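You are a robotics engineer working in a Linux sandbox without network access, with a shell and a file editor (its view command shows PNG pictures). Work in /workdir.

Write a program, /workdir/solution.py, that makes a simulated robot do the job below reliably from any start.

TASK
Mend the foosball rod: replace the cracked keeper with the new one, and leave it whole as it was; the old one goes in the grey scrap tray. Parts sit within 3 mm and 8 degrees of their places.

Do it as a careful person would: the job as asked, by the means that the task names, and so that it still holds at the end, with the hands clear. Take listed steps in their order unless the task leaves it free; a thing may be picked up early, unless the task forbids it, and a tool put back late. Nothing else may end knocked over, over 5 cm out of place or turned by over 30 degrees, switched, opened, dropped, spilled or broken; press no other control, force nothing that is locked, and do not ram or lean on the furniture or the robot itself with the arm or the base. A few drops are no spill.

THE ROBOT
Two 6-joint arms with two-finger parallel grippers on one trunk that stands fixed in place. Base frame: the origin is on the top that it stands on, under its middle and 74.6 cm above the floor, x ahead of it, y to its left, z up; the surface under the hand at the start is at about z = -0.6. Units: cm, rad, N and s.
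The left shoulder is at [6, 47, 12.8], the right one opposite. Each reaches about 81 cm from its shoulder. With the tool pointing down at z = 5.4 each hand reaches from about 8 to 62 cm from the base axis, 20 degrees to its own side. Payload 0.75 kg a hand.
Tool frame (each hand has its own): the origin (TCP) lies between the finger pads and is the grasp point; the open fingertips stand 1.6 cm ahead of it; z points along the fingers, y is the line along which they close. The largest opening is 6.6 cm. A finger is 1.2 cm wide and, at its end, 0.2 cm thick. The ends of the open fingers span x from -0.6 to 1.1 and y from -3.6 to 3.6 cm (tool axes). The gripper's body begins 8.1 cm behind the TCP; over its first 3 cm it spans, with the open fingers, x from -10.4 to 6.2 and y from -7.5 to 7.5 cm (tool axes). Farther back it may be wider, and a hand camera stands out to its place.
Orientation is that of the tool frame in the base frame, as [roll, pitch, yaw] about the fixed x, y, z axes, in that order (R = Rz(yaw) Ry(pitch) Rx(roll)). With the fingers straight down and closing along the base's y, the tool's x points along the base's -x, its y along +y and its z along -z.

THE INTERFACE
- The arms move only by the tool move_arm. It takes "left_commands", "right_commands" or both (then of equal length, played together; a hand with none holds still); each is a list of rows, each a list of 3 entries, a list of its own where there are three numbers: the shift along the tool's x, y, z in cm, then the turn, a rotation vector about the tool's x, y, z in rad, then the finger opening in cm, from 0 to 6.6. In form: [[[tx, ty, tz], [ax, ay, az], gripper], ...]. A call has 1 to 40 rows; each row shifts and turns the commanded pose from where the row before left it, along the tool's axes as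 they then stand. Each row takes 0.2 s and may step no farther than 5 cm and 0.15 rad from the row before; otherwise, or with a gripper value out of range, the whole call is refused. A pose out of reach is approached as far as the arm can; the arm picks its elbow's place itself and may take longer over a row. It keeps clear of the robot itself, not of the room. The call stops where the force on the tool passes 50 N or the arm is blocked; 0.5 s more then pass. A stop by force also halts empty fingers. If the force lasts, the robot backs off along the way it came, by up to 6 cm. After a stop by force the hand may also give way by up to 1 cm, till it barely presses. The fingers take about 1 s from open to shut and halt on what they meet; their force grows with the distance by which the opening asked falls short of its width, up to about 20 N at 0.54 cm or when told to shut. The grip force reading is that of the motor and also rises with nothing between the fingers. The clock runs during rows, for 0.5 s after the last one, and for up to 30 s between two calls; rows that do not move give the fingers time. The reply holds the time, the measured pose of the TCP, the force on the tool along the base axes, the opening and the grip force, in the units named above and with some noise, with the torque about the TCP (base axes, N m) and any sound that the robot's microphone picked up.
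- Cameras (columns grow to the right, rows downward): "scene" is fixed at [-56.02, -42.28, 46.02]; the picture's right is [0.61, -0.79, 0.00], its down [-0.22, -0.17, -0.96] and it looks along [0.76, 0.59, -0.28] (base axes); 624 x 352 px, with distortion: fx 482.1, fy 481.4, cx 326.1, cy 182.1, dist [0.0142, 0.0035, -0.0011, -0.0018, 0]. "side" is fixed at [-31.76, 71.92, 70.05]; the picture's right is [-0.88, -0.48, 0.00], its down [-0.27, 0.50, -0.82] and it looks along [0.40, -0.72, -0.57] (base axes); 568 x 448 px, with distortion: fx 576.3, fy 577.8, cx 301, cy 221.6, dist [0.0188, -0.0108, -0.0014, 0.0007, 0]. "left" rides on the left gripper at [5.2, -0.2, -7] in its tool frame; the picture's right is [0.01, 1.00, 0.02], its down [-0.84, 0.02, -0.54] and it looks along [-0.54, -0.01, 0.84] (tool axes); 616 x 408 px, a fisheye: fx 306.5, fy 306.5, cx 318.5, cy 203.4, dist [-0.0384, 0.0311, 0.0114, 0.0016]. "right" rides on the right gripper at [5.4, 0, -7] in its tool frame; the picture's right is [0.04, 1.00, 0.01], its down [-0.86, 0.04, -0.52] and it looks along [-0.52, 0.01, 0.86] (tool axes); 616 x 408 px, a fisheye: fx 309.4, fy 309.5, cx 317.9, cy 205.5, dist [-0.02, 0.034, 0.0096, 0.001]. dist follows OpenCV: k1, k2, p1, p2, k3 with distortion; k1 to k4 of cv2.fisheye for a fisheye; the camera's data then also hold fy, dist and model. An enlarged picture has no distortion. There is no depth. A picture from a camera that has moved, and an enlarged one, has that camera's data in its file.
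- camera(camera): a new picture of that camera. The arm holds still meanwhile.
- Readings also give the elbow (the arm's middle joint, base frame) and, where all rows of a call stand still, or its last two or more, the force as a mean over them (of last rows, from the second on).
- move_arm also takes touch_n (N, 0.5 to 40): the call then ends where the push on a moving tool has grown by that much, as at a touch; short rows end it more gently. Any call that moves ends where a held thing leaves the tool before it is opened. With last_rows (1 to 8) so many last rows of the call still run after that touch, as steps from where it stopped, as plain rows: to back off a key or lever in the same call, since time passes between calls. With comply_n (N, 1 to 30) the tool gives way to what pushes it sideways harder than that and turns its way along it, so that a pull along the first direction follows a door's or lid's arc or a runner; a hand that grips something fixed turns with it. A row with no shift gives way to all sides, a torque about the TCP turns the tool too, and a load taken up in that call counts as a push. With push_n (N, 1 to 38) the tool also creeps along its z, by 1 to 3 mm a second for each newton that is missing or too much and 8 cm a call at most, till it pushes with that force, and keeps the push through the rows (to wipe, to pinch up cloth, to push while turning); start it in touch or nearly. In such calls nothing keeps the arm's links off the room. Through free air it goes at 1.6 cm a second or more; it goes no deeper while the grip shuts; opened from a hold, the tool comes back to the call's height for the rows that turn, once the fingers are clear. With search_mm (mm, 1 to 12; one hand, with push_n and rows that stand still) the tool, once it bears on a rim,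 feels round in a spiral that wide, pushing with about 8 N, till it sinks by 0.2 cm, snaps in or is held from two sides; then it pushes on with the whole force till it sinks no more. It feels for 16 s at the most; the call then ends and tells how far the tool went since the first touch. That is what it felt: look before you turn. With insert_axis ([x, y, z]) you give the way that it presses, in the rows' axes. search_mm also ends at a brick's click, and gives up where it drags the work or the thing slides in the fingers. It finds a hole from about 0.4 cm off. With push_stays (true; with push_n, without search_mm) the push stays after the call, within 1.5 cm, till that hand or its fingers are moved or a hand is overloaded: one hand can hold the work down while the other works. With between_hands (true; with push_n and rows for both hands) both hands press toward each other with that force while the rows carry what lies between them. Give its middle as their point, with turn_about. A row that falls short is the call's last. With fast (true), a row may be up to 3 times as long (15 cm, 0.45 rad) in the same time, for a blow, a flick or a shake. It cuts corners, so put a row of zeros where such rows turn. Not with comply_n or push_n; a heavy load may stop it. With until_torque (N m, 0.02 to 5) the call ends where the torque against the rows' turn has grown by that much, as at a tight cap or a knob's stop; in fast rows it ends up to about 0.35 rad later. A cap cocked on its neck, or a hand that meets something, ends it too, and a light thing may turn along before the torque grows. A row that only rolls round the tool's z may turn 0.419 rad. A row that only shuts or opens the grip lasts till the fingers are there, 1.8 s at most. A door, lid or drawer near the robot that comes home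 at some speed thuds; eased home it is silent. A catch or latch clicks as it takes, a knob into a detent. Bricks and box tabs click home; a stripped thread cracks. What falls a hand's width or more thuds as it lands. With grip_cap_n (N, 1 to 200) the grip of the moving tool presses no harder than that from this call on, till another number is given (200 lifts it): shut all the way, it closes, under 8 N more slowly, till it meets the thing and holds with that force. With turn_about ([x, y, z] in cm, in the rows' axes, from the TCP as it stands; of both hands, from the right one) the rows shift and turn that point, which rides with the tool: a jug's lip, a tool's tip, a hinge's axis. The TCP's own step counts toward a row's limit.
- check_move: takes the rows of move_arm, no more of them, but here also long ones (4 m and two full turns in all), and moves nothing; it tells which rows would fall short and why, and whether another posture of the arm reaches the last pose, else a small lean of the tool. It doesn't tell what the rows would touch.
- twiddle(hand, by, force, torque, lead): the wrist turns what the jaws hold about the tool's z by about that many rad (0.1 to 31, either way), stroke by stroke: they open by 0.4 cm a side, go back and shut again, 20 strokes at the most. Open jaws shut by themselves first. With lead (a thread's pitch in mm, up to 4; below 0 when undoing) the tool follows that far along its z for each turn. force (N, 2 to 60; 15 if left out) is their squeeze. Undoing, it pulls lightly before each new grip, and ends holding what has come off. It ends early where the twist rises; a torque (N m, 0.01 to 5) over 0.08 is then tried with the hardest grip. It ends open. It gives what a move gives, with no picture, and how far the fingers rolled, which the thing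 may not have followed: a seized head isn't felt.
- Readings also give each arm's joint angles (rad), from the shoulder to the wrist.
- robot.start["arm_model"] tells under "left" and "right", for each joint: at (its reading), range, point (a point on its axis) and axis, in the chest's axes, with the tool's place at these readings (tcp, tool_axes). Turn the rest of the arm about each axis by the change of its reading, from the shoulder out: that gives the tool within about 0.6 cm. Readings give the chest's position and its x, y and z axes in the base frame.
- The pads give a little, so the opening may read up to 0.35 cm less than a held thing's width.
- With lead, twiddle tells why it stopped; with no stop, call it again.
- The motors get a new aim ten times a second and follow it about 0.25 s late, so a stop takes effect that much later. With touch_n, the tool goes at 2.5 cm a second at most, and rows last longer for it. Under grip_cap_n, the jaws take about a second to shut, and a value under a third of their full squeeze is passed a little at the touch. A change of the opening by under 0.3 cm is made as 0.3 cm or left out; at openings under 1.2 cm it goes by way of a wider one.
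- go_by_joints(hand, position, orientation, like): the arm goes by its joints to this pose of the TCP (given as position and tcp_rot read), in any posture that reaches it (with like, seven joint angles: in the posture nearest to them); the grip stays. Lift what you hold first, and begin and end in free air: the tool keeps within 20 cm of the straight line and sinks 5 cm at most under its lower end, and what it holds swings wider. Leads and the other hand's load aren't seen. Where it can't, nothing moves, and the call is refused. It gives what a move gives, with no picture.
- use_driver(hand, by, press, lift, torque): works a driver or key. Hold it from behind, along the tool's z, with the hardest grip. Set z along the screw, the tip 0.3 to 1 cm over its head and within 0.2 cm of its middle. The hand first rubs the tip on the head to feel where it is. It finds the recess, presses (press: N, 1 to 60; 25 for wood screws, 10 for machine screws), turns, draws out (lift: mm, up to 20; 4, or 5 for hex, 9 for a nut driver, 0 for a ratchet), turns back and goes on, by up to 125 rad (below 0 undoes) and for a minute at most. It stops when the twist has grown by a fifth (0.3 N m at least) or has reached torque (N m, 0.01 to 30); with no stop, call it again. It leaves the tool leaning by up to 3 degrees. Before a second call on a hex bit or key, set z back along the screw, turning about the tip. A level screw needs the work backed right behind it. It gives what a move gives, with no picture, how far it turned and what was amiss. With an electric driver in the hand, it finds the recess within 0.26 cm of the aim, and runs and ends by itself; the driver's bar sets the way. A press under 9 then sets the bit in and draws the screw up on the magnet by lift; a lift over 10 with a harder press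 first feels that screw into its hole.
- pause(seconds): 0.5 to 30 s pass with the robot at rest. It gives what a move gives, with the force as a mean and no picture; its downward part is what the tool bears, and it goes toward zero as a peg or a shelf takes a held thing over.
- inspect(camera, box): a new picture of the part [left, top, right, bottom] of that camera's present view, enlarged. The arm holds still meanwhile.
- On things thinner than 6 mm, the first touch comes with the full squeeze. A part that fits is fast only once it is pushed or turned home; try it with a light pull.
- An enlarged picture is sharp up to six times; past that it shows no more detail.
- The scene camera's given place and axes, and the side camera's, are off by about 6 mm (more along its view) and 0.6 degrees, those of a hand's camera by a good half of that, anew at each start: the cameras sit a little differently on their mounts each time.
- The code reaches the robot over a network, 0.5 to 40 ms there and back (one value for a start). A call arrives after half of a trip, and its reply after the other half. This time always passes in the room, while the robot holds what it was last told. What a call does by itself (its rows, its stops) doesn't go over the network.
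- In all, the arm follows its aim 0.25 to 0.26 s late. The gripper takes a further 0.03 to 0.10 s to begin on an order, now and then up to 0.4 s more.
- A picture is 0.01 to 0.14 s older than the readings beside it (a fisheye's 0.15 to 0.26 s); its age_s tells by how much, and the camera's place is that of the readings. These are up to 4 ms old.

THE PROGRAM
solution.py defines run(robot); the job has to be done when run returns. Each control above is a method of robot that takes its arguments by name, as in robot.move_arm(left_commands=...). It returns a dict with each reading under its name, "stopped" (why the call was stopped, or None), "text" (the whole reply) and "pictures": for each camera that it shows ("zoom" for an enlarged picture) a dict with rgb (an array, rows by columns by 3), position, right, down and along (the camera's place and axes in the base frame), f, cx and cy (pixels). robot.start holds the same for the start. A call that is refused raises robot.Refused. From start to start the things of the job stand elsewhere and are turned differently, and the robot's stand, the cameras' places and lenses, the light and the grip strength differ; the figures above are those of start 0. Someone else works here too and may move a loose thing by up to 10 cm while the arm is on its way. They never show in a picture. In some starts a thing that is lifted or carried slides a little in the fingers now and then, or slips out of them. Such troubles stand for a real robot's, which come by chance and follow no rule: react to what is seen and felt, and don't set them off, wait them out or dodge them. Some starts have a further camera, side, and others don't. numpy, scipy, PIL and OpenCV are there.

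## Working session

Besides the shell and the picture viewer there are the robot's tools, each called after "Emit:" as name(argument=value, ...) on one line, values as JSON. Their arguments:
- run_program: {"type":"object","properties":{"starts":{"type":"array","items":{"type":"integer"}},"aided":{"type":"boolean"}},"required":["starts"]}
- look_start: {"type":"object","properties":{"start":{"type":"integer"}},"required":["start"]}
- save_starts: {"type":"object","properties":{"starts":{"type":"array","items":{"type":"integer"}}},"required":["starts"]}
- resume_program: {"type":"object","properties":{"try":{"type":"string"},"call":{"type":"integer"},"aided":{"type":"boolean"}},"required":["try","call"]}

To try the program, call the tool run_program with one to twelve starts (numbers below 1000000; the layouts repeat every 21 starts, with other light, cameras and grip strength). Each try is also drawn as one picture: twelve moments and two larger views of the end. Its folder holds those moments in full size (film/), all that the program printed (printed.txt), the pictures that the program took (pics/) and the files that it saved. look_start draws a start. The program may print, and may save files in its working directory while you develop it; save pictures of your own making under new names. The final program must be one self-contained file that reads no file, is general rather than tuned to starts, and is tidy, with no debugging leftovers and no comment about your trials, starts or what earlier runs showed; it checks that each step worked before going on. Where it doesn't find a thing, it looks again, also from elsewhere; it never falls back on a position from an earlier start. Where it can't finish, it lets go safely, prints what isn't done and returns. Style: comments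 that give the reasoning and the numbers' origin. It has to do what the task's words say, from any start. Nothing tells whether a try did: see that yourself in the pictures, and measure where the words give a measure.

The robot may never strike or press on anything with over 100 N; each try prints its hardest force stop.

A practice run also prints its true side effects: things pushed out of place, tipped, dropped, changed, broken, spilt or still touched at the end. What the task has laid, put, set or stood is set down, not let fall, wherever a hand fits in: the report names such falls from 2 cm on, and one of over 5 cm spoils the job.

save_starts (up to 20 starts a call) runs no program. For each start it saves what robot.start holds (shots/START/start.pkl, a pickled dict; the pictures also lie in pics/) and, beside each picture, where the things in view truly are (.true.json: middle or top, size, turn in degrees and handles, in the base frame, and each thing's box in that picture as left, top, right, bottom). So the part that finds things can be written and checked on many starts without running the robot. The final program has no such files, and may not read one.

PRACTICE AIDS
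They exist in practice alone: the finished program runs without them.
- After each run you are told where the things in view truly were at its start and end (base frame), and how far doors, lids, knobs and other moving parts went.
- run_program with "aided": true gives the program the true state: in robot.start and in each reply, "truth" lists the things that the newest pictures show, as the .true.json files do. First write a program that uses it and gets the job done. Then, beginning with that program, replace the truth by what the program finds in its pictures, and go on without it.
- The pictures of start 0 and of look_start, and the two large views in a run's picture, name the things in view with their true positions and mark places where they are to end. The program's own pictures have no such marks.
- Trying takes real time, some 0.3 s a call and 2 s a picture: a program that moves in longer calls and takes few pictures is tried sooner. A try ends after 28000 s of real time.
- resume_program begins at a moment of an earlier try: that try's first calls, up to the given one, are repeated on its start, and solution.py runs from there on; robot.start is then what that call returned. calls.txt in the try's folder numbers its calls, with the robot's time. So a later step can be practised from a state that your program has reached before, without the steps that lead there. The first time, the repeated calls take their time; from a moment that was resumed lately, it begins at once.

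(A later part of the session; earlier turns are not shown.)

```bash
cd /workdir && ls && wc -l src/*.py && cat src/a_*.py src/b_*.py
```

```text
dev
old
pics
runs
shots
solution.py
src
start0
tools
  171 src/a_geom.py
  120 src/b_things.py
  179 src/c_world.py
  234 src/d_vision.py
  234 src/e_arm.py
  125 src/f_eyes.py
  523 src/g_job.py
 1586 total
import functools
import itertools
from types import SimpleNamespace

import cv2
import numpy as np
from scipy.spatial import ConvexHull
from scipy.spatial.transform import Rotation

X, Y, Z = np.eye(3)
DEG = np.pi / 180


# ---------------------------------------------------------------------------
# Poses are 4 x 4 matrices; small motions are 6-vectors (shift in cm, turn in
# rad). These helpers also take stacks of them.
# ---------------------------------------------------------------------------

def pose(axes=np.eye(3), place=(0, 0, 0)):
    result = np.zeros(np.broadcast_shapes(np.shape(axes)[:-2], np.shape(place)[:-1]) + (4, 4))
    result[..., :3, :3], result[..., :3, 3], result[..., 3, 3] = axes, place, 1
    return result


def shift(place):
    return pose(place=place)


def spin(vector):
    axes = Rotation.from_rotvec(np.array(vector, float).reshape(-1, 3)).as_matrix()
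    return pose(axes.reshape(np.shape(vector) + (3,)))


def inv(frame):
    return np.linalg.inv(frame)


def apply(frame, points):
    return np.atleast_2d(points) @ frame[..., :3, :3].swapaxes(-1, -2) + frame[..., None, :3, 3]


def nudged(frame, motion):
    """The frame after a motion given in its own axes."""
    return frame @ shift(motion[..., :3]) @ spin(motion[..., 3:])


def offset(frame, other):
    """The motion, in the frame's own axes, that takes it to the other."""
    step = inv(frame) @ other
    turn = Rotation.from_matrix(step[..., :3, :3].reshape(-1, 3, 3)).as_rotvec()
    return np.concatenate([step[..., :3, 3], turn.reshape(step.shape[:-2] + (3,))], axis=-1)


def adjoint(frame):
    """Maps a small motion in the frame's axes to the same motion in its parent's."""
    result = np.zeros((6, 6))
    result[:3, :3] = result[3:, 3:] = frame[:3, :3]
    result[:3, 3:] = np.cross(frame[:3, 3], frame[:3, :3].T).T
    return result


def length(vectors):
    return np.sqrt(np.einsum("...i,...i", vectors, vectors))


def unit(vectors):
    return vectors / (length(vectors)[..., None] + 1e-12)


# ---------------------------------------------------------------------------
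# Shapes: unions of convex solids. Their edges are matched to the pictures, and
# the arms keep clear of them.
# ---------------------------------------------------------------------------

BOUNDS = unit(np.array([d for d in itertools.product((-1., 0., 1.), repeat=3) if any(d)]))


class Solid:
    """The convex hull of some points, in one colour (None: it isn't matched)."""

    def __init__(self, points, colour=None):
        hull = ConvexHull(points)
        self.colour = colour
        self.corners = hull.points[hull.vertices]
        self.middle = (self.corners.min(0) + self.corners.max(0)) / 2
        self.radius = length(self.corners - self.middle).max()
        self.bounds = (self.corners @ BOUNDS.T).max(0)
        self.planes = np.unique(hull.equations.round(6), axis=0)
        face, side = np.nonzero(hull.neighbors > np.arange(len(hull.neighbors))[:, None])
        # An edge is its two ends and the normals of the two faces that meet there.
        edges = np.stack([hull.points[hull.simplices[face, (side + 1) % 3]],
                          hull.points[hull.simplices[face, (side + 2) % 3]],
                          hull.equations[face, :3],
                          hull.equations[hull.neighbors[face, side], :3]], axis=1)
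        self.edges = edges[length(edges[:, 2] - edges[:, 3]) > 1e-4]

    def entry(self, eye, rays):
        """How far each unit ray from the eye runs before it enters (inf: it misses)."""
        result = np.full(len(rays), np.inf)
        way = self.middle - eye
        near = way @ way - (rays @ way) ** 2 < self.radius ** 2
        if near.any():
            # Shrunk by 0.04 mm, so that a solid doesn't hide its own outline.
            height = self.planes[:, :3] @ eye + self.planes[:, 3] + 0.004
            rate = rays[near] @ self.planes[:, :3].T + 1e-12
            first = np.where(rate < 0, -height / rate, -np.inf).max(1)
            last = np.where(rate > 0, -height / rate, np.inf).min(1)
            result[near] = np.where((first < last) & (first > 0), first, np.inf)
        return result

    def distance(self, points):
        """A lower bound on the points' distance from the solid; below 0 inside."""
        return (points @ BOUNDS.T - self.bounds).max(-1)


def block(xs, ys, zs, colour=None, cut=0.0, bevel=0.0):
    """A box with its upright edges cut off and its top and bottom bevelled."""
    points = []
    for z, inset in (zs[0], bevel), (zs[0] + bevel, 0), (zs[1] - bevel, 0), (zs[1], bevel):
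        corner = max(cut - 0.59 * inset, 0)  # 0.59 = 2 - sqrt(2), for a cut at 45 degrees
        for x, sx in (xs[0] + inset, 1), (xs[1] - inset, -1):
            for y, sy in (ys[0] + inset, 1), (ys[1] - inset, -1):
                points += [(x + sx * corner, y, z), (x, y + sy * corner, z)]
    return Solid(points, colour)


def ring(axis, height, radius, sides=36, middle=(0, 0, 0)):
    angles = np.arange(sides)[:, None] * 2 * np.pi / sides
    across = np.cos(angles) * np.roll(axis, 1) + np.sin(angles) * np.roll(axis, 2)
    return np.asarray(middle) + height * axis + radius * across


def turned(axis, profile, colour=None, sides=36, middle=(0, 0, 0)):
    """A solid of revolution; the profile lists (height, radius)."""
    return Solid(np.vstack([ring(axis, h, r, sides, middle) for h, r in profile]), colour)


def ball(middle, radius, colour):
    angles = np.linspace(0.1, np.pi - 0.1, 14)
    return turned(Z, zip(radius * np.cos(angles), radius * np.sin(angles)), colour, 24, middle)


def rim(points, normal):
    """A closed line on a face, such as a hole's mouth, in the form of edges."""
    normals = np.tile(normal, (len(points), 1))
    return np.stack([points, np.roll(points, 1, axis=0), normals, normals], axis=1)


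class Shape:
    """A body's form: true to 0.2 mm, or only to a millimetre or two if it is rough."""

    def __init__(self, solids, rims=(), rough=False):
        self.solids, self.rough = solids, rough
        drawn = [s for s in solids if s.colour]
        self.edges = np.concatenate([np.zeros((0, 4, 3))] + [s.edges for s in drawn] + list(rims))
        self.colours = np.array([s.colour for s in drawn for _ in s.edges]
                                + [PLAIN for line in rims for _ in line], int)
        self.middles = np.array([s.middle for s in drawn for _ in s.edges]
                                + [line[:, 0].mean(0) for line in rims for _ in line])
        # Facets of round parts meet at under 20 degrees and draw no line; rims do.
        bend = length(self.edges[:, 2] - self.edges[:, 3])
        self.sharp = (bend > 20 * DEG) | (bend == 0)
        self.corners = np.vstack([s.corners for s in solids])

    def skin(self):
        """Points along all edges, about 1 cm apart, to test for clearance."""
        points = np.vstack([np.linspace(a, b, 2 + int(length(a - b)))
                            for solid in self.solids for a, b in solid.edges[:, :2]])
        points = points[np.argsort(-length(points - points.mean(0)))]
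        return points[np.unique((points / 0.8).round(), axis=0, return_index=True)[1]]
# ---------------------------------------------------------------------------
# The things. Sizes are in cm, measured on enlarged pictures from several sides.
# The stand's frame lies on the rod's axis in the middle of the keeper's seat,
# with x toward the bumper, y the way the pin goes in, and z up.
# ---------------------------------------------------------------------------

PLAIN, RED, FADED, YELLOW, BLUE, BLACK, PALE = range(1, 8)
TABLE = -10.0
ROD_END = 12.9


def keeper_shape(shirt):
    """Origin in the middle of the bore, which runs along x; z points to the head."""
    return Shape(
        [block((-1.8, 1.8), (-1.4, 1.4), (-2.65, 1.95), shirt, 0.3, 0.3),
         turned(Z, [(1.95, 0.6), (2.6, 0.6)], shirt, 24),
         ball((0, 0, 3.34), 1.15, shirt),
         block((-1.4, 1.4), (-1.05, 1.05), (-4.6, -2.68), PALE, 0.3, 0.25),
         turned(Z, [(-7.25, 0.62), (-4.6, 0.62)], shirt, 24, (-0.55, 0, 0)),
         turned(Z, [(-7.25, 0.62), (-4.6, 0.62)], shirt, 24, (0.55, 0, 0)),
         block((-1.2, 1.2), (-1.0, 1.0), (-8.65, -7.25), BLACK, 0.2, 0.2)],
        [rim(ring(X, side * 1.8, 0.84), side * X) for side in (-1, 1)]
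        + [rim(ring(Y, side * 1.4, 0.43), side * Y) for side in (-1, 1)])


def tray_shape(long, wide):
    """Origin on the table under its middle; x runs along it. Its size varies."""
    x, y, z, wall = 8.6 * long, 6.05 * wide, 3.55, 0.3
    return Shape([block((-x, x), sorted((s * y, s * (y - wall))), (0, z), PALE) for s in (-1, 1)]
                 + [block(sorted((s * x, s * (x - wall))), (-y, y), (0, z), PALE) for s in (-1, 1)]
                 + [block((wall - x, x - wall), (wall - y, y - wall), (0, 0.4))], rough=True)


@functools.lru_cache(maxsize=None)
def hand_shape(gap):
    """The gripper in tool axes. Only the fingers' ends are matched to pictures."""
    def finger(side, sections, colour=None):
        return Solid([(x, side * (gap / 2 + y), z) for z, xs, ys in sections
                      for x in xs for y in ys], colour)
    end = [(1.6, (-0.17, 0.85), (0.02, 0.18)), (-3.2, (-1.8, 1.8), (0.45, 2.3))]
    # The root overlaps the end, and so hides the seam between them.
    root = [(-2.9, (-1.8, 1.8), (0.4, 2.3)), (-5.5, (-2.7, 2.5), (0.4, 2.6)),
            (-8.1, (-2.2, 2.2), (0.4, 2.6))]
    return Shape([finger(side, end, BLACK) for side in (-1, 1)]
                 + [finger(side, root) for side in (-1, 1)]
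                 + [block((-2.8, 2.8), (-7.5, 7.5), (-11.3, -8.1)),  # rail
                    block((-10.4, -3), (-2.4, 2.4), (-15, -9.8)),  # housing on its back
                    block((3, 6.2), (-1.2, 1.2), (-9.5, -7.6)),  # camera
                    block((-3, 3), (-3, 3), (-22.5, -11.3))])  # motors, up to the wrist


STAND = Shape([
    block((-20.45, -9.5), (-5.0, 5.0), (-10, -9.4), BLUE, 0.3),  # plate
    block((-17.15, -12.85), (-1.8, 1.8), (-9.8, -1.65), BLUE, 0.3, 0.3),  # column
    block((-17.5, -12.5), (-2.6, 2.6), (-1.95, -0.1), BLUE, 0.3, 0.3),  # clamp
    block((-17.5, -12.5), (-2.6, 2.6), (0.1, 1.95), BLUE, 0.3, 0.3),
    turned(X, [(-4.6, 1.29), (-4.4, 1.49), (-2.03, 1.49), (-1.83, 1.29)], BLACK),  # collar
    turned(X, [(-24, 0.79), (ROD_END, 0.79)]),  # the rod mirrors the room and has no sure edge
    turned(X, [(-34, 1.9), (-23, 1.9)], sides=12)])  # handle
# The pin's origin is in the middle of its head, the bumper's in its own middle;
# both go home along their own -x, as the keeper does.
PIN = Shape([turned(X, [(-0.8, 0.84), (-0.69, 0.95), (0.69, 0.95), (0.8, 0.84)], YELLOW, 8),
             turned(X, [(-3.5, 0.13), (-2.9, 0.3), (-0.8, 0.3)], PLAIN, 24)])
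BUMPER = Shape([turned(X, [(-1.69, 1.59), (1.44, 1.59), (1.69, 1.34)], BLACK)],
               [rim(ring(X, -1.69, 1.05), -X)])
# The robot's own post, in the base frame: foot, collar, hub, and a pole that leans back.
POST = Shape([turned(Z, [(-1, 5.3), (4.5, 5.0), (6.2, 4.5)], sides=12),
              turned(Z, [(6.2, 3.1), (7.8, 3.0)], sides=12),
              block((-2.2, 2.2), (-2.2, 2.2), (7.8, 10.5))]
             + [Solid(np.vstack([ring(Z, z, 2.0, 12, (-0.34 * (z - 10), 0, 0))
                                 for z in (low, low + 5)])) for low in range(10, 45, 5)])
FOREARM = Shape([block((-3.4, 3.4), (-3.4, 3.4), (0, 12)), block((-2, 2), (-2, 2), (12, 32))])


def turns(axis, degrees):
    return spin(np.outer(degrees, axis) * DEG)


def combined(*stacks):
    """Every product of one pose from each stack."""
    return functools.reduce(lambda a, b: (a.reshape(-1, 1, 4, 4) @ b).reshape(-1, 4, 4), stacks)


def grasps(closings, depth):
    """Tool poses in a part's frame: from its +z, tilted about the closing line, with
    the hand either way round. The pads meet the part so far beyond the TCP."""
    return combined(closings, turns(Y, range(-90, 91, 15)), turns(Z, [0, 180]),
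                    spin(np.pi * X) @ shift((-0.2, 0, -depth)))


def resting(height, turn, yaws):
    return shift((TABLE + height) * Z) @ turns(Z, yaws) @ turn


def keeper_part(shirt):
    # One that lies on its chest or back is taken by its sides, below the bore.
    closings = np.array([pose(), shift(-1.7 * Z) @ spin(90 * DEG * Z)])
    return SimpleNamespace(
        shape=keeper_shape(shirt), seat=pose(), stroke=ROD_END + 1.8, alike=turns(Z, [0, 180]),
        grasps=grasps(closings, 0.6),
        rests=[resting(8.65, pose(), range(0, 360, 30)),
               resting(1.4, spin(90 * DEG * X), range(0, 360, 12)),
               resting(1.8, spin(90 * DEG * Y), range(0, 360, 12))])


# A part has its seat on the stand, the stroke that frees it, the turns that leave
# it alike, and its ways to rest on the table, the one it is best taken from first.
PARTS = {
    "old": keeper_part(FADED),
    "new": keeper_part(RED),
    "pin": SimpleNamespace(
        shape=PIN, seat=shift(-2.32 * Y) @ spin(-90 * DEG * Z), stroke=2.6,
        alike=turns(X, range(0, 360, 45)), grasps=grasps(turns(X, np.arange(22.5, 360, 45)), 0.95),
        rests=[resting(0.88, spin(22.5 * DEG * X), range(0, 360, 20)),
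               resting(0.8, spin(90 * DEG * Y), [0, 22])]),
    "bumper": SimpleNamespace(
        shape=BUMPER, seat=shift(12.56 * X), stroke=ROD_END - 10.87,
        alike=turns(X, range(0, 360, 30)), grasps=grasps(turns(X, range(0, 360, 30)), 0.5),
        rests=[resting(1.59, pose(), range(0, 360, 20)), resting(1.69, spin(90 * DEG * Y), [0]),
               resting(1.69, spin(-90 * DEG * Y), [0])])}
```

```bash
cd /workdir && cat src/e_*.py
```

```text
# ---------------------------------------------------------------------------
# Moving. Goals are true poses of the tool in the stand's frame.
# ---------------------------------------------------------------------------

class Setback(Exception):
    """A step didn't work out; it may be tried again."""


class Arm:
    # The joints are springs. These rates (N cm per rad) come from the force read
    # against the command's lead while pressing on something fixed.
    SPRINGS = 100 * np.array([130, 110, 300, 90, 120, 15])

    def __init__(self, robot, world, hand):
        self.robot, self.world, self.hand, self.chain = robot, world, hand, world.chains[hand]
        self.opening = self.gap = 6.6
        self.held = None
        self.force, self.heard = np.zeros(3), ""
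        self.lead = np.zeros(6)  # how far each joint's command is ahead of it

    @property
    def angles(self):
        return self.world.angles[self.hand]

    @property
    def tool(self):
        return self.world.place(self.hand, "stand")

    def posture(self, goals, seed=None):
        """The readings at which the tool truly stands at these goals."""
        if seed is None:  # elbow up and tool down, as at the start
            seed = self.chain.at * (1, 0, 0, 0, 0, 0) + (0, 0, 1.5, 0, 1.4, 0)
        goals = self.world.place("stand") @ goals @ inv(self.world.frames[self.hand].local)
        return self.chain.solve(goals, seed) - self.world.offsets[self.hand]

    def slack(self, angles):
        """How far friction leaves each joint behind its command, in rad. At shoulder
        and elbow it grows with the load, that is with the reach: by 0.45 and 0.19 mrad
        for each cm. A little less is allowed for, so that the tool doesn't overshoot."""
        tool, joints, _ = self.chain.forward(angles)
        reach = length(((tool[:3, 3] + joints[4]) / 2 - joints[1])[:2])
        return np.array([2, 0.39 * reach, 0.16 * reach, 3, 3, 2]) / 1000

    def send(self, aims=(), still=1, **options):
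        """One call that takes the command through these postures. Still rows at its
        end let the arm catch up before it is read. False if it was cut short."""
        aims = np.array([self.angles + self.lead, *aims])
        tools = self.chain.tool(aims)
        motions = [offset(a, b) for a, b in zip(tools, tools[1:])] + [np.zeros(6)] * still
        rows = [[motion[:3].tolist(), motion[3:].tolist(), self.opening] for motion in motions]
        reply = self.robot.move_arm(**{self.hand + "_commands": rows}, **options)
        for hand in HANDS:
            self.world.follow(hand, read_tool(reply, hand),
                              np.array(reply[hand + "_joint angles"])[JOINTS])
        self.gap = reply[self.hand + "_finger_gap"]
        self.world.frames[self.hand].shape = hand_shape(round(self.gap, 1))
        force = reply.get(self.hand + "_mean force", reply[self.hand + "_wrist_force"])
        self.force = np.array(force) @ self.world.place("stand")[:3, :3]
        self.heard += reply["text"]
        # A stop sets the command back to where the arm is.
        self.lead = np.zeros(6) if reply["stopped"] else aims[-1] - self.angles
        return not reply["stopped"] and "out of reach" not in reply["text"]

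    def play(self, path, **options):
        """Goes through these postures, a row for each, with each joint's command ahead
        by its slack in the direction in which it is to go. False if it was cut short."""
        for first in range(0, len(path), 36):
            start, before, lead, aims = self.angles, self.angles, self.lead, []
            for angles in path[first:first + 36]:
                # Steps under 1.5 mrad, a count of the encoder, don't turn a joint round.
                going, slack = np.abs(angles - before) > 0.0015, self.slack(angles)
                lead = np.where(going, np.sign(angles - before) * slack, lead)
                before = np.where(going, angles, before)
                aims.append(angles + lead)
            if not self.send(aims, **options):
                self.lead = self.lead.clip(-slack, slack)
                return False
            # A joint that stuck is somewhere within its slack. One that moved trails by
            # just that, and whatever else it lacks is sag, which the next move makes up.
            stuck = np.abs(self.angles - start) < 0.002
            self.lead = np.where(stuck, self.lead.clip(-slack, slack), lead)
        return True

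    def relax(self):
        """Takes the command back to where the tool is, so that it presses no more."""
        slack = self.slack(self.angles) / 2
        self.send(self.angles + np.linspace(self.lead, self.lead.clip(-slack, slack), 5)[1:], 2)

    def slide(self, way, distance, limit, until=None):
        """Moves a guided part this far along a unit vector, and lets the hand give
        way to the guide. Ends early at a force (N, as read) or a sound."""
        start, self.heard, gone, moved = self.tool[:3, 3], "", 0, 0
        for _ in range(int(distance / 0.5) + 25):
            against = -self.force @ way
            if gone >= distance or against > limit or until and until in self.heard:
                break
            rates = self.chain.rates(self.angles + self.world.offsets[self.hand])[1]
            rates[:3] = self.tool[:3, :3] @ rates[:3]
            # The command follows the tool, and tenses the springs just so that they push
            # 5 N harder along the way and nowhere else. No step is longer than 8 mm.
            tension = rates[:3].T / self.SPRINGS[:, None]
            give, step = way @ rates[:3] @ tension @ way, min(distance - gone + 0.2, 0.8)
            push = min(5, step / give, limit - against + 1)
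            follow = np.r_[np.clip(moved, 0, max(step - push * give, 0)) * way, 0, 0, 0]
            # It gives way to half of a sideways force beyond the 4 N that friction shows.
            aside = self.force + against * way
            change = (np.linalg.solve(rates, follow)
                      + tension @ (push * way + (aside - aside.clip(-4, 4)) / 2))
            went = self.send(self.angles + self.lead + np.outer((0.5, 1), change), 2)
            moved = (self.tool[:3, 3] - start) @ way - gone
            gone += moved
            if not went:
                break
        self.relax()

    def straight(self, goal, step=1.5):
        """The postures along a straight line of the tool, so many cm apart."""
        motion = offset(self.tool, goal)
        count = 1 + int(max(length(motion[:3]) / step, length(motion[3:]) / 0.08))
        path = self.posture(nudged(self.tool, np.linspace(0, motion, count + 1)[1:]), self.angles)
        if not (np.abs(np.diff(path, axis=0, prepend=[self.angles])) < 1).all():
            raise Setback("a place is out of reach")
        return path

    def line(self, goal, step=1.5, **options):
        return self.play(self.straight(goal, step), **options)

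    def settle(self, goal, within):
        """Goes straight to a goal in free air and corrects by the readings."""
        before = np.inf
        for count in range(8):
            miss = offset(goal, self.tool)
            miss = max(length(miss[:3]), 7 * length(miss[3:]))  # turns count by a keeper's reach
            # Friction reads as up to 7 N upward, and two moves overcome any slack.
            if self.force[2] > 14 and count or count > 2 and miss > max(0.6, 0.7 * before):
                self.line(self.tool @ shift(-count * min(miss, 1.5) * Z))
                raise Setback("the hand met something")
            if miss < within * (1 + count // 4):
                return
            if not self.line(goal):
                raise Setback("the hand was stopped")
            before = miss

    def grip(self, opening, **options):
        self.opening = float(opening)
        self.send(still=4, **options)

    def clearance(self, postures, ignore=(), gap=None, load=None):
        """For each posture, the least distance (up to 3 cm) from the hand and the
        forearm, and from a load (name, pose in the hand), to everything else."""
        world = self.world
        tools, joints, _ = self.chain.forward(postures + world.offsets[self.hand])
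        skin = hand_shape(round(self.gap if gap is None else gap, 1)).skin
        if load:
            skin = np.vstack([skin, apply(load[1], PARTS[load[0]].shape.skin)])
        forearm = np.linspace(joints[:, 4], joints[:, 2], 12, axis=1)
        points = np.concatenate([apply(tools, skin), forearm], axis=1)
        girth = np.r_[np.zeros(len(skin)), np.linspace(4.5, 2.5, 12)]
        room = apply(inv(world.place("stand")), points)[..., 2] - TABLE
        if "table" in ignore:  # fingertips then need only a fifth of the room above it
            room[:, :len(skin)][:, skin[:, 2] > -1] *= 5
        for name in set(world.bodies()) - {self.hand, self.hand + " forearm", self.held, *ignore}:
            shape, local = world.frames[name].shape, apply(inv(world.place(name)), points)
            beyond = np.maximum(local - shape.corners.max(0), shape.corners.min(0) - local)
            near = length(beyond.clip(0)) < 3 + girth
            if near.any():
                room[near] = np.min([room[near]] + [s.distance(local[near]) for s in shape.solids], 0)
        return (room - girth).min(1).clip(max=3)

    def load_room(self, goals, load, ignore):
        """The least distance from a load to the post and to what stands off the rod."""
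        world, room = self.world, np.full(len(goals), 3.0)
        for name in set(world.bodies()) & {"post", *PARTS} - {load[0], *ignore}:
            place = world.place(name, "stand")
            if name == "post" or length(place[1:3, 3] - PARTS[name].seat[1:3, 3]) > 0.7:
                points = apply(inv(place) @ goals @ load[1], PARTS[load[0]].shape.skin)
                room = np.min([room] + [solid.distance(points).min(1)
                                        for solid in world.frames[name].shape.solids], 0)
        return room

    def merit(self, goals, ignore=(), gap=None, load=None):
        """How good each tool pose is: clear of things (in cm, up to 1.5), within easy
        reach, and not much tilted. Below 0 it won't do."""
        merits = np.full(goals.shape[:-2], -9.0)
        chosen = goals[..., 2, 2] < -0.3
        if chosen.any():
            postures = self.posture(goals[chosen])
            leeway = self.chain.leeway(postures)
            chosen[chosen] = usable = leeway > 0.06
            if usable.any():
                room = self.clearance(postures[usable], ignore, gap).clip(max=1.5)
                if load:  # it is meant to touch the rod, or the table, but nothing loose
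                    room = np.minimum(room, self.load_room(goals[chosen], load, ignore))
                ease = (ramp(leeway[usable], -0.2, 0.35) * (0.6 - 0.4 * goals[chosen][:, 2, 2])
                        * (0.9 - 0.1 * postures[usable, 1]))  # leaning out, the shoulder sticks more
                merits[chosen] = np.minimum(room, room * ease)
        return merits

    def spaced(self, corners):
        """Postures along straight lines between these, a row apart, easing in and out."""
        fine = np.vstack([np.linspace(a, b, 20) for a, b in zip(corners, corners[1:])])
        tools = self.chain.tool(fine)
        steps = offset(tools[:-1], tools[1:])
        rows = np.cumsum(np.r_[0, np.maximum(length(steps[:, :3]) / 2, length(steps[:, 3:]) / 0.075)])
        marks = rows[-1] * (1 - np.cos(np.linspace(0, np.pi, int(rows[-1]) + 3)[1:])) / 2
        return np.column_stack([np.interp(marks, rows, joint) for joint in fine.T])

    def travel(self, goal):
        """Goes to a goal by the joints, over or round whatever is in the way."""
        end = self.posture(goal)
        if self.chain.leeway(end) <= 0:
            raise Setback("a place is out of reach")
        load = self.held and (self.held, self.world.place(self.held, self.hand))
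        ends = self.clearance(np.array([self.angles, end]), load=load)
        places, best = self.chain.tool(np.array([self.angles, end]))[:, :3, 3], (-9, None)
        for attempt in range(40):
            # First straight, then over ever higher lifts, then with detours as well.
            lifts = min(attempt, 5) * 3 * Z + (attempt > 5) * RANDOM.normal(0, (6, 5, 3), (2, 3))
            vias = shift(lifts) @ np.array([self.tool, goal])
            vias[:, 2, 3] = vias[:, 2, 3].clip(max=19)
            corners = self.posture(vias, np.array([self.angles, end]))
            if attempt and (self.chain.leeway(corners) < 0.02).any():
                continue
            path = self.spaced([self.angles, *(corners if attempt else []), end])
            # 2 cm of room are wanted, but near the ends only what there is.
            away = length(self.chain.tool(path)[:, None, :3, 3] - places)
            spare = (self.clearance(path, load=load) - (ends - 0.4 + 0.1 * away).min(1).clip(max=2))
            best = max(best, (spare.min(), path), key=lambda pair: pair[0])
            if best[0] >= 0:
                break
        if best[0] < -1:
            raise Setback("no free way for the arm")
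        if not self.play(best[1], still=2):
            raise Setback("the arm was stopped on its way")
```

```bash
cd /workdir && cat src/g_*.py | head -420
```

```text
# ---------------------------------------------------------------------------
# The job. The right hand, on the bumper's side, does all that goes along the
# rod; the left one draws the pin and keeps it until it is wanted again.
# ---------------------------------------------------------------------------

# Where the hands wait and look (x, y, z and heading in the base frame): high and to
# the side, with the camera, which leans 32 degrees, turned to the table's middle.
LOOKOUTS = {"left": [(22, 32, 24, 58), (6, 28, 24, 100), (18, 12, 24, 0), (14, 8, 24, 120)],
            "right": [(16, -26, 24, -80), (14, -12, 24, -150), (18, -14, 24, 20),
                      (8, -24, 24, -150)]}
TITLES = {"old": "cracked keeper", "new": "new keeper", "pin": "lock pin", "bumper": "bumper",
          "tray": "scrap tray"}
TRAYS = [tray_shape(*sizes) for sizes in itertools.product((1.02, 0.98, 1.06, 0.94), repeat=2)]
# Forces as read, in N: the stated 20 to pull and 28 to press, with the joints'
# friction on top, yet under the robot's own stop at 50.
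PULL, PRESS = 38, 43


class Job:
    def __init__(self, robot):
        self.world = World(robot.start)
        self.world.put("stand", None, shift(9.5 * Z), spread(0, 0))
        for name, part in PARTS.items():
            self.world.put(name, "stand", part.seat, spread(0.04, 0.02))
        self.world.put("tray", "stand", pose(), spread(0, 0))
        self.eyes = Eyes(robot, self.world)
        self.left, self.right = self.arms = [Arm(robot, self.world, hand) for hand in HANDS]
        self.surveyed = self.checked = False
        self.pressed = set()  # the parts that have been pushed home

    # How things stand

    def at(self, name):
        return self.world.place(name, "stand")

    def known(self, name):
        return bool(self.world.frames[name].shape)

    def held(self, name):
        return name in (self.left.held, self.right.held)

    def misfit(self, name):
        """How a part lies from its seat, in the seat's axes: x is the way off."""
        misses = offset(PARTS[name].seat, self.at(name) @ PARTS[name].alike)
        return misses[length(misses[:, 3:]).argmin()]

    def mounted(self, name, depth=0.0):
        """Whether a part is on the rod, or in it, at least so deep."""
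        miss = self.misfit(name)
        return (self.known(name) and -1 < miss[0] < PARTS[name].stroke - depth
                and length(miss[1:3]) < 0.7)

    def seated(self, name):
        """Pushed home and within two thirds of the 3 mm and 8 degrees asked for;
        the last third is left for the error of measuring. Round parts may be spun."""
        miss = self.misfit(name)
        return (name in self.pressed and self.known(name) and not self.held(name)
                and length(miss[:3]) < 0.2 and length(miss[3 if name == "new" else 4:]) < 5.3 * DEG)

    def scrapped(self):
        if self.held("old") or not (self.known("old") and self.known("tray")):
            return False
        corners = apply(self.world.place("old", "tray"), PARTS["old"].shape.corners)
        return (np.abs(corners) < self.world.frames["tray"].shape.corners.max(0) + 2 * Z).all()

    # Finding things

    def cameras(self, arm):
        return [arm.hand] + self.world.fixed

    def retire(self, arm, number=0):
        x, y, z, heading = LOOKOUTS[arm.hand][number]
        goal = inv(self.world.place("stand")) @ shift((x, y, z)) @ spin(heading * DEG * Z)
        if length(offset(arm.tool, goal @ spin(np.pi * X))) > 3:
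            arm.travel(goal @ spin(np.pi * X))

    def viewpoints(self, first):
        """Cameras to search with: as they stand, and then free hands from other places."""
        yield from first
        for number, arm in itertools.product(range(4), self.arms):
            if not arm.held:
                self.retire(arm, number)
                arm.grip(6.6)
                yield from self.cameras(arm) if number == 0 else [arm.hand]
                self.retire(arm)

    def survey(self):
        """Finds the rod, and calibrates all cameras and both arms on it."""
        world, eyes = self.world, self.eyes
        for arm in self.arms:
            self.retire(arm)
            eyes.use(eyes.view(arm.hand), [arm.hand])  # the fingers tell how the camera sits
        for name in eyes.landmarks[1:]:
            world.frames[name].shape = PARTS[name].shape
        rests = shift(9.5 * Z) @ turns(Z, range(-140, -39, 5))  # it lies across, bumper to the right
        if not any(eyes.find(eyes.landmarks, camera, rests, [STAND])
                   for camera in self.viewpoints(world.fixed)):
            raise Setback("the rod is not to be seen")
        for camera in world.fixed:
            eyes.use(eyes.view(camera, eyes.around("stand", 2)), eyes.landmarks)
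            close = np.vstack([eyes.around("old", 1), eyes.around("bumper", 1)])
            eyes.use(eyes.view(camera, close), eyes.landmarks)
        for hand in HANDS:
            eyes.use(eyes.view(hand), eyes.landmarks)
        self.find("new", world.fixed + ["right"])
        eyes.look("new", world.fixed)
        # The leaflet stands behind the work and leans back by 27 degrees.
        foot = max(8, self.at("new")[1, 3] + 2.5)
        world.put("leaflet", "stand", shift((0, foot, TABLE)) @ spin(-27 * DEG * X), spread(0, 0),
                  Shape([block((-30, 30), (0, 20), (3, 30))]))
        self.surveyed = True
        self.find("tray", ["left"] + world.fixed)

    def find(self, name, cameras):
        """Seeks a loose thing all over the table."""
        if name == "tray":
            rests, shapes = resting(0, pose(), range(0, 180, 8)), TRAYS
        else:
            rests, shapes = np.concatenate(PARTS[name].rests), [PARTS[name].shape]
        if not any(self.eyes.find([name], camera, rests, shapes)
                   for camera in self.viewpoints(cameras)):
            raise Setback(f"the {TITLES[name]} is not to be seen")

    def stayed(self, name, cameras):
        """Measures a loose thing again, since someone may move it. True if it is
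        still in its place, False if not, None if that is hidden."""
        before = self.at(name)
        self.world.loosen(name, spread((0.3, 0.3, 0.02), (0.005, 0.005, 0.06)))
        return self.eyes.look(name, cameras) and bool(length(offset(before, self.at(name))) < 1.5)

    def locate(self, name, cameras):
        if not (self.known(name) and self.stayed(name, cameras)):
            self.find(name, cameras)

    # Holding things

    def width(self, name, grasp):
        """A part's width between the pads."""
        return np.ptp(apply(inv(grasp), PARTS[name].shape.solids[0].corners)[:, 1])

    def check_hold(self, arm, cameras):
        """Measures how the part sits in the fingers now, since it may slide and
        swing there. True if it was seen."""
        if arm.gap < 1.2:  # the thinnest part, the pin's head, reads 1.6
            raise Setback(f"the {TITLES[arm.held]} slipped out of the fingers")
        for slip in 0.1, 0.7:
            self.world.loosen(arm.held, slip * spread((1, 0.15, 1), (0.1, 0.5, 0.1)))
            if self.eyes.look(arm.held, cameras):
                return True
        return False

    def carry(self, arm, goal):
        """Brings the held part to a pose through free air."""
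        self.check_hold(arm, [arm.hand])
        for _ in range(3):
            arm.travel(goal @ self.world.place(arm.hand, arm.held))
            if not self.check_hold(arm, self.cameras(arm)):
                break
            miss = offset(goal, self.at(arm.held))
            if length(miss[:3]) < 1.5 and length(miss[3:]) < 0.15:
                return
        raise Setback(f"the {TITLES[arm.held]} isn't where the hand should have it")

    def steer(self, arm, goal, within):
        arm.settle(goal @ self.world.place(arm.hand, arm.held), within)

    def lift(self, arm):
        arm.line(shift(3 * Z) @ arm.tool, 0.8)

    def take(self, arm, name, grasp):
        """Closes the hand on a part, in this pose relative to it. The hand comes
        closer in stages, and goes on only while it sees the part in its place."""
        world, width, loose = self.world, self.width(name, grasp), not self.mounted(name)
        for other in self.arms:
            if other is not arm:
                self.retire(other)
        arm.grip(min(width + 1.6, 6.6))
        arm.travel(self.at(name) @ grasp @ shift(-7 * Z))
        for back in 7, 3.5, 0, 0:
            cameras = self.cameras(arm) if back == 7 else [arm.hand]
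            seen = self.stayed(name, cameras) if loose else self.eyes.look(name, [arm.hand])
            if not seen and (back or loose):
                raise Setback(f"the {TITLES[name]} doesn't show where it was")
            if back == 7 and name != "new" and not self.mounted("new") and self.known("new"):
                if self.stayed("new", cameras) is False:
                    raise Setback("the new keeper has moved, and may be in the way")
            arm.settle(self.at(name) @ grasp @ shift(-back * Z), 0.18 + back / 20)
        arm.grip(0)
        if name in self.eyes.landmarks:
            self.eyes.landmarks.remove(name)
        arm.held = name
        world.attach(name, arm.hand)
        world.loosen(name, spread(0.1, 0.03))
        if not width - 0.5 < arm.gap < width + 0.3:  # the pads give by up to 0.35 cm
            self.let_go(arm)
            raise Setback(f"the fingers missed the {TITLES[name]}")
        self.check_hold(arm, [arm.hand])

    def let_go(self, arm):
        """Opens, backs off along the fingers, and looks where the part stayed. One
        that was on the rod may be anywhere between the fingers' place and its seat."""
        name, arm.held = arm.held, None
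        self.world.attach(name, "stand")
        places, miss = [self.at(name)], self.misfit(name)
        if length(miss[1:3]) < 1 and miss[0] < PARTS[name].stroke + 4:
            places += [PARTS[name].seat @ shift(x * X) for x in np.arange(0, miss[0], 1.5)]
        arm.grip(min(max(arm.gap, 2) + 1.5, 6.6))
        arm.line(arm.tool @ shift(-7 * Z), 0.8)
        for place, doubt in [(places[0], 0.25)] + [(place, 0.65) for place in places]:
            self.world.put(name, "stand", place, spread(doubt, doubt / 4), PARTS[name].shape)
            if self.eyes.look(name, self.cameras(arm)):
                return
        self.world.frames[name].shape = None

    def seat_merits(self, arm, name, grasps, ignore=()):
        """For each grasp and each way round that the part can sit, the least merit
        of the hand's poses along the stroke."""
        part = PARTS[name]
        stroke = shift(np.outer(np.linspace(0, part.stroke + 0.6, 2 + int(part.stroke / 2.5)), X))
        places = part.seat @ stroke @ part.alike[:, None]
        return np.array([arm.merit(places @ grasp, [name, *ignore], self.width(name, grasp) + 1,
                                   (name, inv(grasp))).min(1) for grasp in grasps])

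    def reachable(self, arm, name, ignore=()):
        """The grasps that will do for a part where it is now, the best first."""
        grasps = PARTS[name].grasps
        widths = np.array([self.width(name, grasp) for grasp in grasps]).round(1)
        merits = np.zeros(len(grasps))
        for width in set(widths):
            merits[widths == width] = arm.merit(
                self.at(name) @ grasps[widths == width, None] @ shift(np.outer((0, -7), Z)),
                [name, "table", *ignore], width + 1.6).min(1)
        order = np.argsort(-merits)[:min((merits > 0.05).sum(), 24)]
        return grasps[order], merits[order]

    def grasp_for_seat(self, arm, name, ignore=()):
        """The best grasp that suits both the part's place and its seat, and its merit."""
        grasps, merits = self.reachable(arm, name, ignore)
        if not len(grasps):
            return None, -1
        there = self.seat_merits(arm, name, grasps, ignore).max(1)
        best = (np.minimum(merits, there) + 0.2 * (merits + there)).argmax()
        return grasps[best], min(merits[best], there[best])

    # Setting things down

    def free_places(self, arm, name):
        """Poses in which a part could wait on bare table, clear of all strokes."""
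        spots = np.mgrid[2:28:1.5, -14:12:1.5, TABLE:TABLE + 1].reshape(3, -1).T
        spots = spots[np.abs(spots[:, 1]) > (8 if name == "new" else 5)]
        spots = spots[(spots[:, 0] > 9) | (spots[:, 1] > 0)]
        for other in set(self.world.bodies()) & {"post", *PARTS} - {name}:
            spots = spots[length(spots[:, :2] - self.at(other)[:2, 3]) > (11 if other == "post" else 8)]
        cost = self.eyes.clutter(spots, self.cameras(arm))
        cost = cost.clip(1.5 * cost.min()) + 0.01 * length(spots[:, :2] - (14, 0))
        return combined(shift(spots[np.argsort(cost)[:4]] * (1, 1, 0)), PARTS[name].rests[0])

    def touch_down(self, arm):
        """Lowers the hand till what it holds is borne; friction reads as up to 7 N."""
        arm.slide(-Z, 1.5, 11)

    def park(self, arm, places):
        """Sets the held part down in the best of these poses."""
        name = arm.held
        grasp = self.world.place(arm.hand, name)
        places = combined(places, PARTS[name].alike)
        merits = arm.merit(places @ grasp, ["table"], arm.gap + 1.5, (name, inv(grasp)))
        if merits.max() < 0:
            raise Setback(f"there is no place to put the {TITLES[name]} down")
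        goal = places[(merits - np.linspace(0, 0.05, len(merits))).argmax()]
        self.carry(arm, shift(3 * Z) @ goal)
        self.steer(arm, shift(0.5 * Z) @ goal, 0.2)
        self.touch_down(arm)
        self.let_go(arm)

    def shift_aside(self, arm, name):
        """Takes a loose part and puts it down in a free place, the right way up."""
        places = self.free_places(arm, name)
        grasps, merits = self.reachable(arm, name)
        there = [arm.merit(combined(places, PARTS[name].alike, grasp), [name, "table"],
                           self.width(name, grasp) + 1.5).max() for grasp in grasps]
        if not len(grasps) or np.minimum(merits, there).max() < 0.05:
            raise Setback(f"the {TITLES[name]} can't be taken where it lies")
        self.take(arm, name, grasps[np.minimum(merits, there).argmax()])
        self.lift(arm)
        self.park(arm, places)

    # Taking the rod apart

    def make_room(self, arm, name):
        """Moves the new keeper if it stands in the way of this part's stroke."""
        if not self.known("new") or self.stayed("new", self.cameras(self.right)) is False:
            self.find("new", self.cameras(self.right))
        without = self.grasp_for_seat(arm, name, ["new"])[1]
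        if self.grasp_for_seat(arm, name)[1] < 0.7 * without:
            self.shift_aside(self.right, "new")

    def take_off(self, arm, name):
        """Draws a part off the rod, or the pin out of it, and keeps it in the hand."""
        self.make_room(arm, name)
        grasp, merit = self.grasp_for_seat(arm, name)
        if merit < 0.05:
            raise Setback(f"there is no room to take the {TITLES[name]}")
        self.take(arm, name, grasp)
        arm.slide(PARTS[name].seat[:3, 0], PARTS[name].stroke + 0.5 - self.misfit(name)[0], PULL)
        self.check_hold(arm, self.cameras(arm))
        if self.mounted(name, -0.3):  # the fingers slid on it: once more, by what is missing
            arm.slide(PARTS[name].seat[:3, 0], PARTS[name].stroke + 0.5 - self.misfit(name)[0], 15)
            self.check_hold(arm, self.cameras(arm))
        if self.mounted(name):
            raise Setback(f"the {TITLES[name]} didn't come off")
        self.lift(arm)

    def remove_bumper(self):
        places = self.free_places(self.right, "bumper")
        if not self.held("bumper"):
            self.take_off(self.right, "bumper")
        self.park(self.right, places)

    def scrap_old(self):
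        """Lays the old keeper in the tray. The hand can't tilt far enough to hold it
        level there, so its foot is set down first and it swings down in the fingers."""
        arm = self.right
        self.locate("tray", ["left"] + self.world.fixed)
        if not arm.held:
            self.locate("old", [*HANDS] + self.world.fixed)
            if self.scrapped():
                return
            grasps = self.reachable(arm, "old")[0]
            if not len(grasps):
                raise Setback("the cracked keeper can't be taken where it lies")
            self.take(arm, "old", grasps[0])
            self.lift(arm)
        for _ in range(3):
            start, tools = self.plan_laying(arm)
            miss = offset(shift(5 * Z) @ start, self.at("old"))
            if length(miss[:3]) < 3 and length(miss[3:]) < 0.5:
                break
            self.carry(arm, shift(5 * Z) @ start)
            self.locate("tray", ["left"] + self.cameras(arm))
        else:
            raise Setback("the tray doesn't stay in its place")
        arm.settle(shift(4 * Z) @ tools[0], 0.4)
        arm.settle(tools[0], 0.3)
        arm.play(arm.posture(tools, arm.angles))
        self.touch_down(arm)
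        self.world.frames["old"].local = inv(arm.tool) @ self.lying
        self.let_go(arm)

    def plan_laying(self, arm):
        """The keeper's pose with its foot just over the tray's floor, and the tool's
        poses from there on as it swings down about that foot."""
        grasp, tray = self.world.place(arm.hand, "old"), self.at("tray")
        tray = shift((*tray[:2, 3], TABLE)) @ spin(np.arctan2(tray[1, 0], tray[0, 0]) * Z)
        by_faces = abs(grasp[1, 1]) > 0.7
        flat = (shift((2.1, 0, 0.4 + (1.8 if by_faces else 1.4))) @ spin(90 * DEG * Y)
                @ spin((0 if by_faces else 90) * DEG * Z))
        foot, plans = np.array([-6.55, 0, 0.9]), []
        for turn, askew, alike, swing in itertools.product(
                (0, 180), range(-20, 21, 10), PARTS["old"].alike, range(0, 61, 15)):
            arc = shift(foot) @ turns(Y, np.linspace(-swing, 0, 13)) @ shift(-foot) @ flat @ alike
            arc = tray @ spin((turn + askew) * DEG * Z) @ arc
            pads = apply(arc @ grasp, (0.2, 0, 0.6))[:, 0]
            plans.append((0.004 * (swing + abs(askew)), arc, shift(pads - pads[0]) @ arc[0] @ grasp))
        merits = arm.merit(np.array([tools[[0, -1]] for _, _, tools in plans]), ["table"],
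                           arm.gap + 1.5).min(1)
        if merits.max() < 0.1:
            raise Setback("there is no room to lay the keeper in the tray")
        _, arc, tools = plans[(merits * [1 - cost for cost, _, _ in plans]).argmax()]
        self.lying = arc[-1]
        return arc[0], tools

    # Putting it together

    def fetch(self, arm, name):
        """Picks a part up so that it can go to its seat, after turning it if need be."""
        self.locate(name, self.cameras(arm))
        grasp, merit = self.grasp_for_seat(arm, name)
        if merit < 0.05:
            self.shift_aside(arm, name)
            raise Setback(f"the {TITLES[name]} had to be turned first")
        self.take(arm, name, grasp)
        self.lift(arm)

    def thread(self, arm, name):
        """Lines the held part up in front of its stroke, and slides it 1.2 cm in."""
        part, way = PARTS[name], PARTS[name].seat[:3, 0]
        merits = self.seat_merits(arm, name, [self.world.place(arm.hand, name)])[0]
        if merits.max() < 0:
            self.park(arm, self.free_places(arm, name))
            raise Setback(f"the {TITLES[name]} needs a better grip")
        mouth = shift(part.stroke * way) @ part.seat @ part.alike[merits.argmax()]
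        self.carry(arm, shift(0.8 * way + 3 * Z) @ mouth)
        for attempt in range(4):
            # The tapers catch 3 mm of error. After a miss the aim is varied by half of that.
            aim = shift(np.cross(way, RANDOM.normal(0, 0.15 * (attempt > 1), 3))) @ mouth
            for _ in range(4):
                self.steer(arm, shift(0.5 * way) @ aim, 0.12)
                self.check_hold(arm, self.cameras(arm))
                miss = offset(aim, self.at(name))
                if length(miss[1:3]) < 0.15 and length(miss[4:]) < 1.5 * DEG:
                    break
            for depth in 0, 0.4:
                arm.line(shift(-depth * way) @ aim @ self.world.place(arm.hand, name), still=2)
            arm.slide(-way, self.misfit(name)[0] - part.stroke + 1.2, 20)
            self.check_hold(arm, [arm.hand])
            if self.mounted(name, 0.9):
                return
            arm.slide(way, part.stroke + 0.6 - self.misfit(name)[0], 20)
        raise Setback(f"the {TITLES[name]} doesn't go in")

    def press(self, arm, name, distance):
        """Pushes toward the seat until the part snaps in, or the keeper meets the collar."""
        arm.slide(-PARTS[name].seat[:3, 0], distance, 28 if name == "new" else PRESS, "snap")
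        if name == "new" or "snap" in arm.heard:
            self.pressed.add(name)

    def press_with_tips(self, arm, name):
        """Presses on the end of the pin or the bumper with shut fingers, which can't slip."""
        clear = PARTS[name].shape.corners[:, 0].max() + 1.8
```

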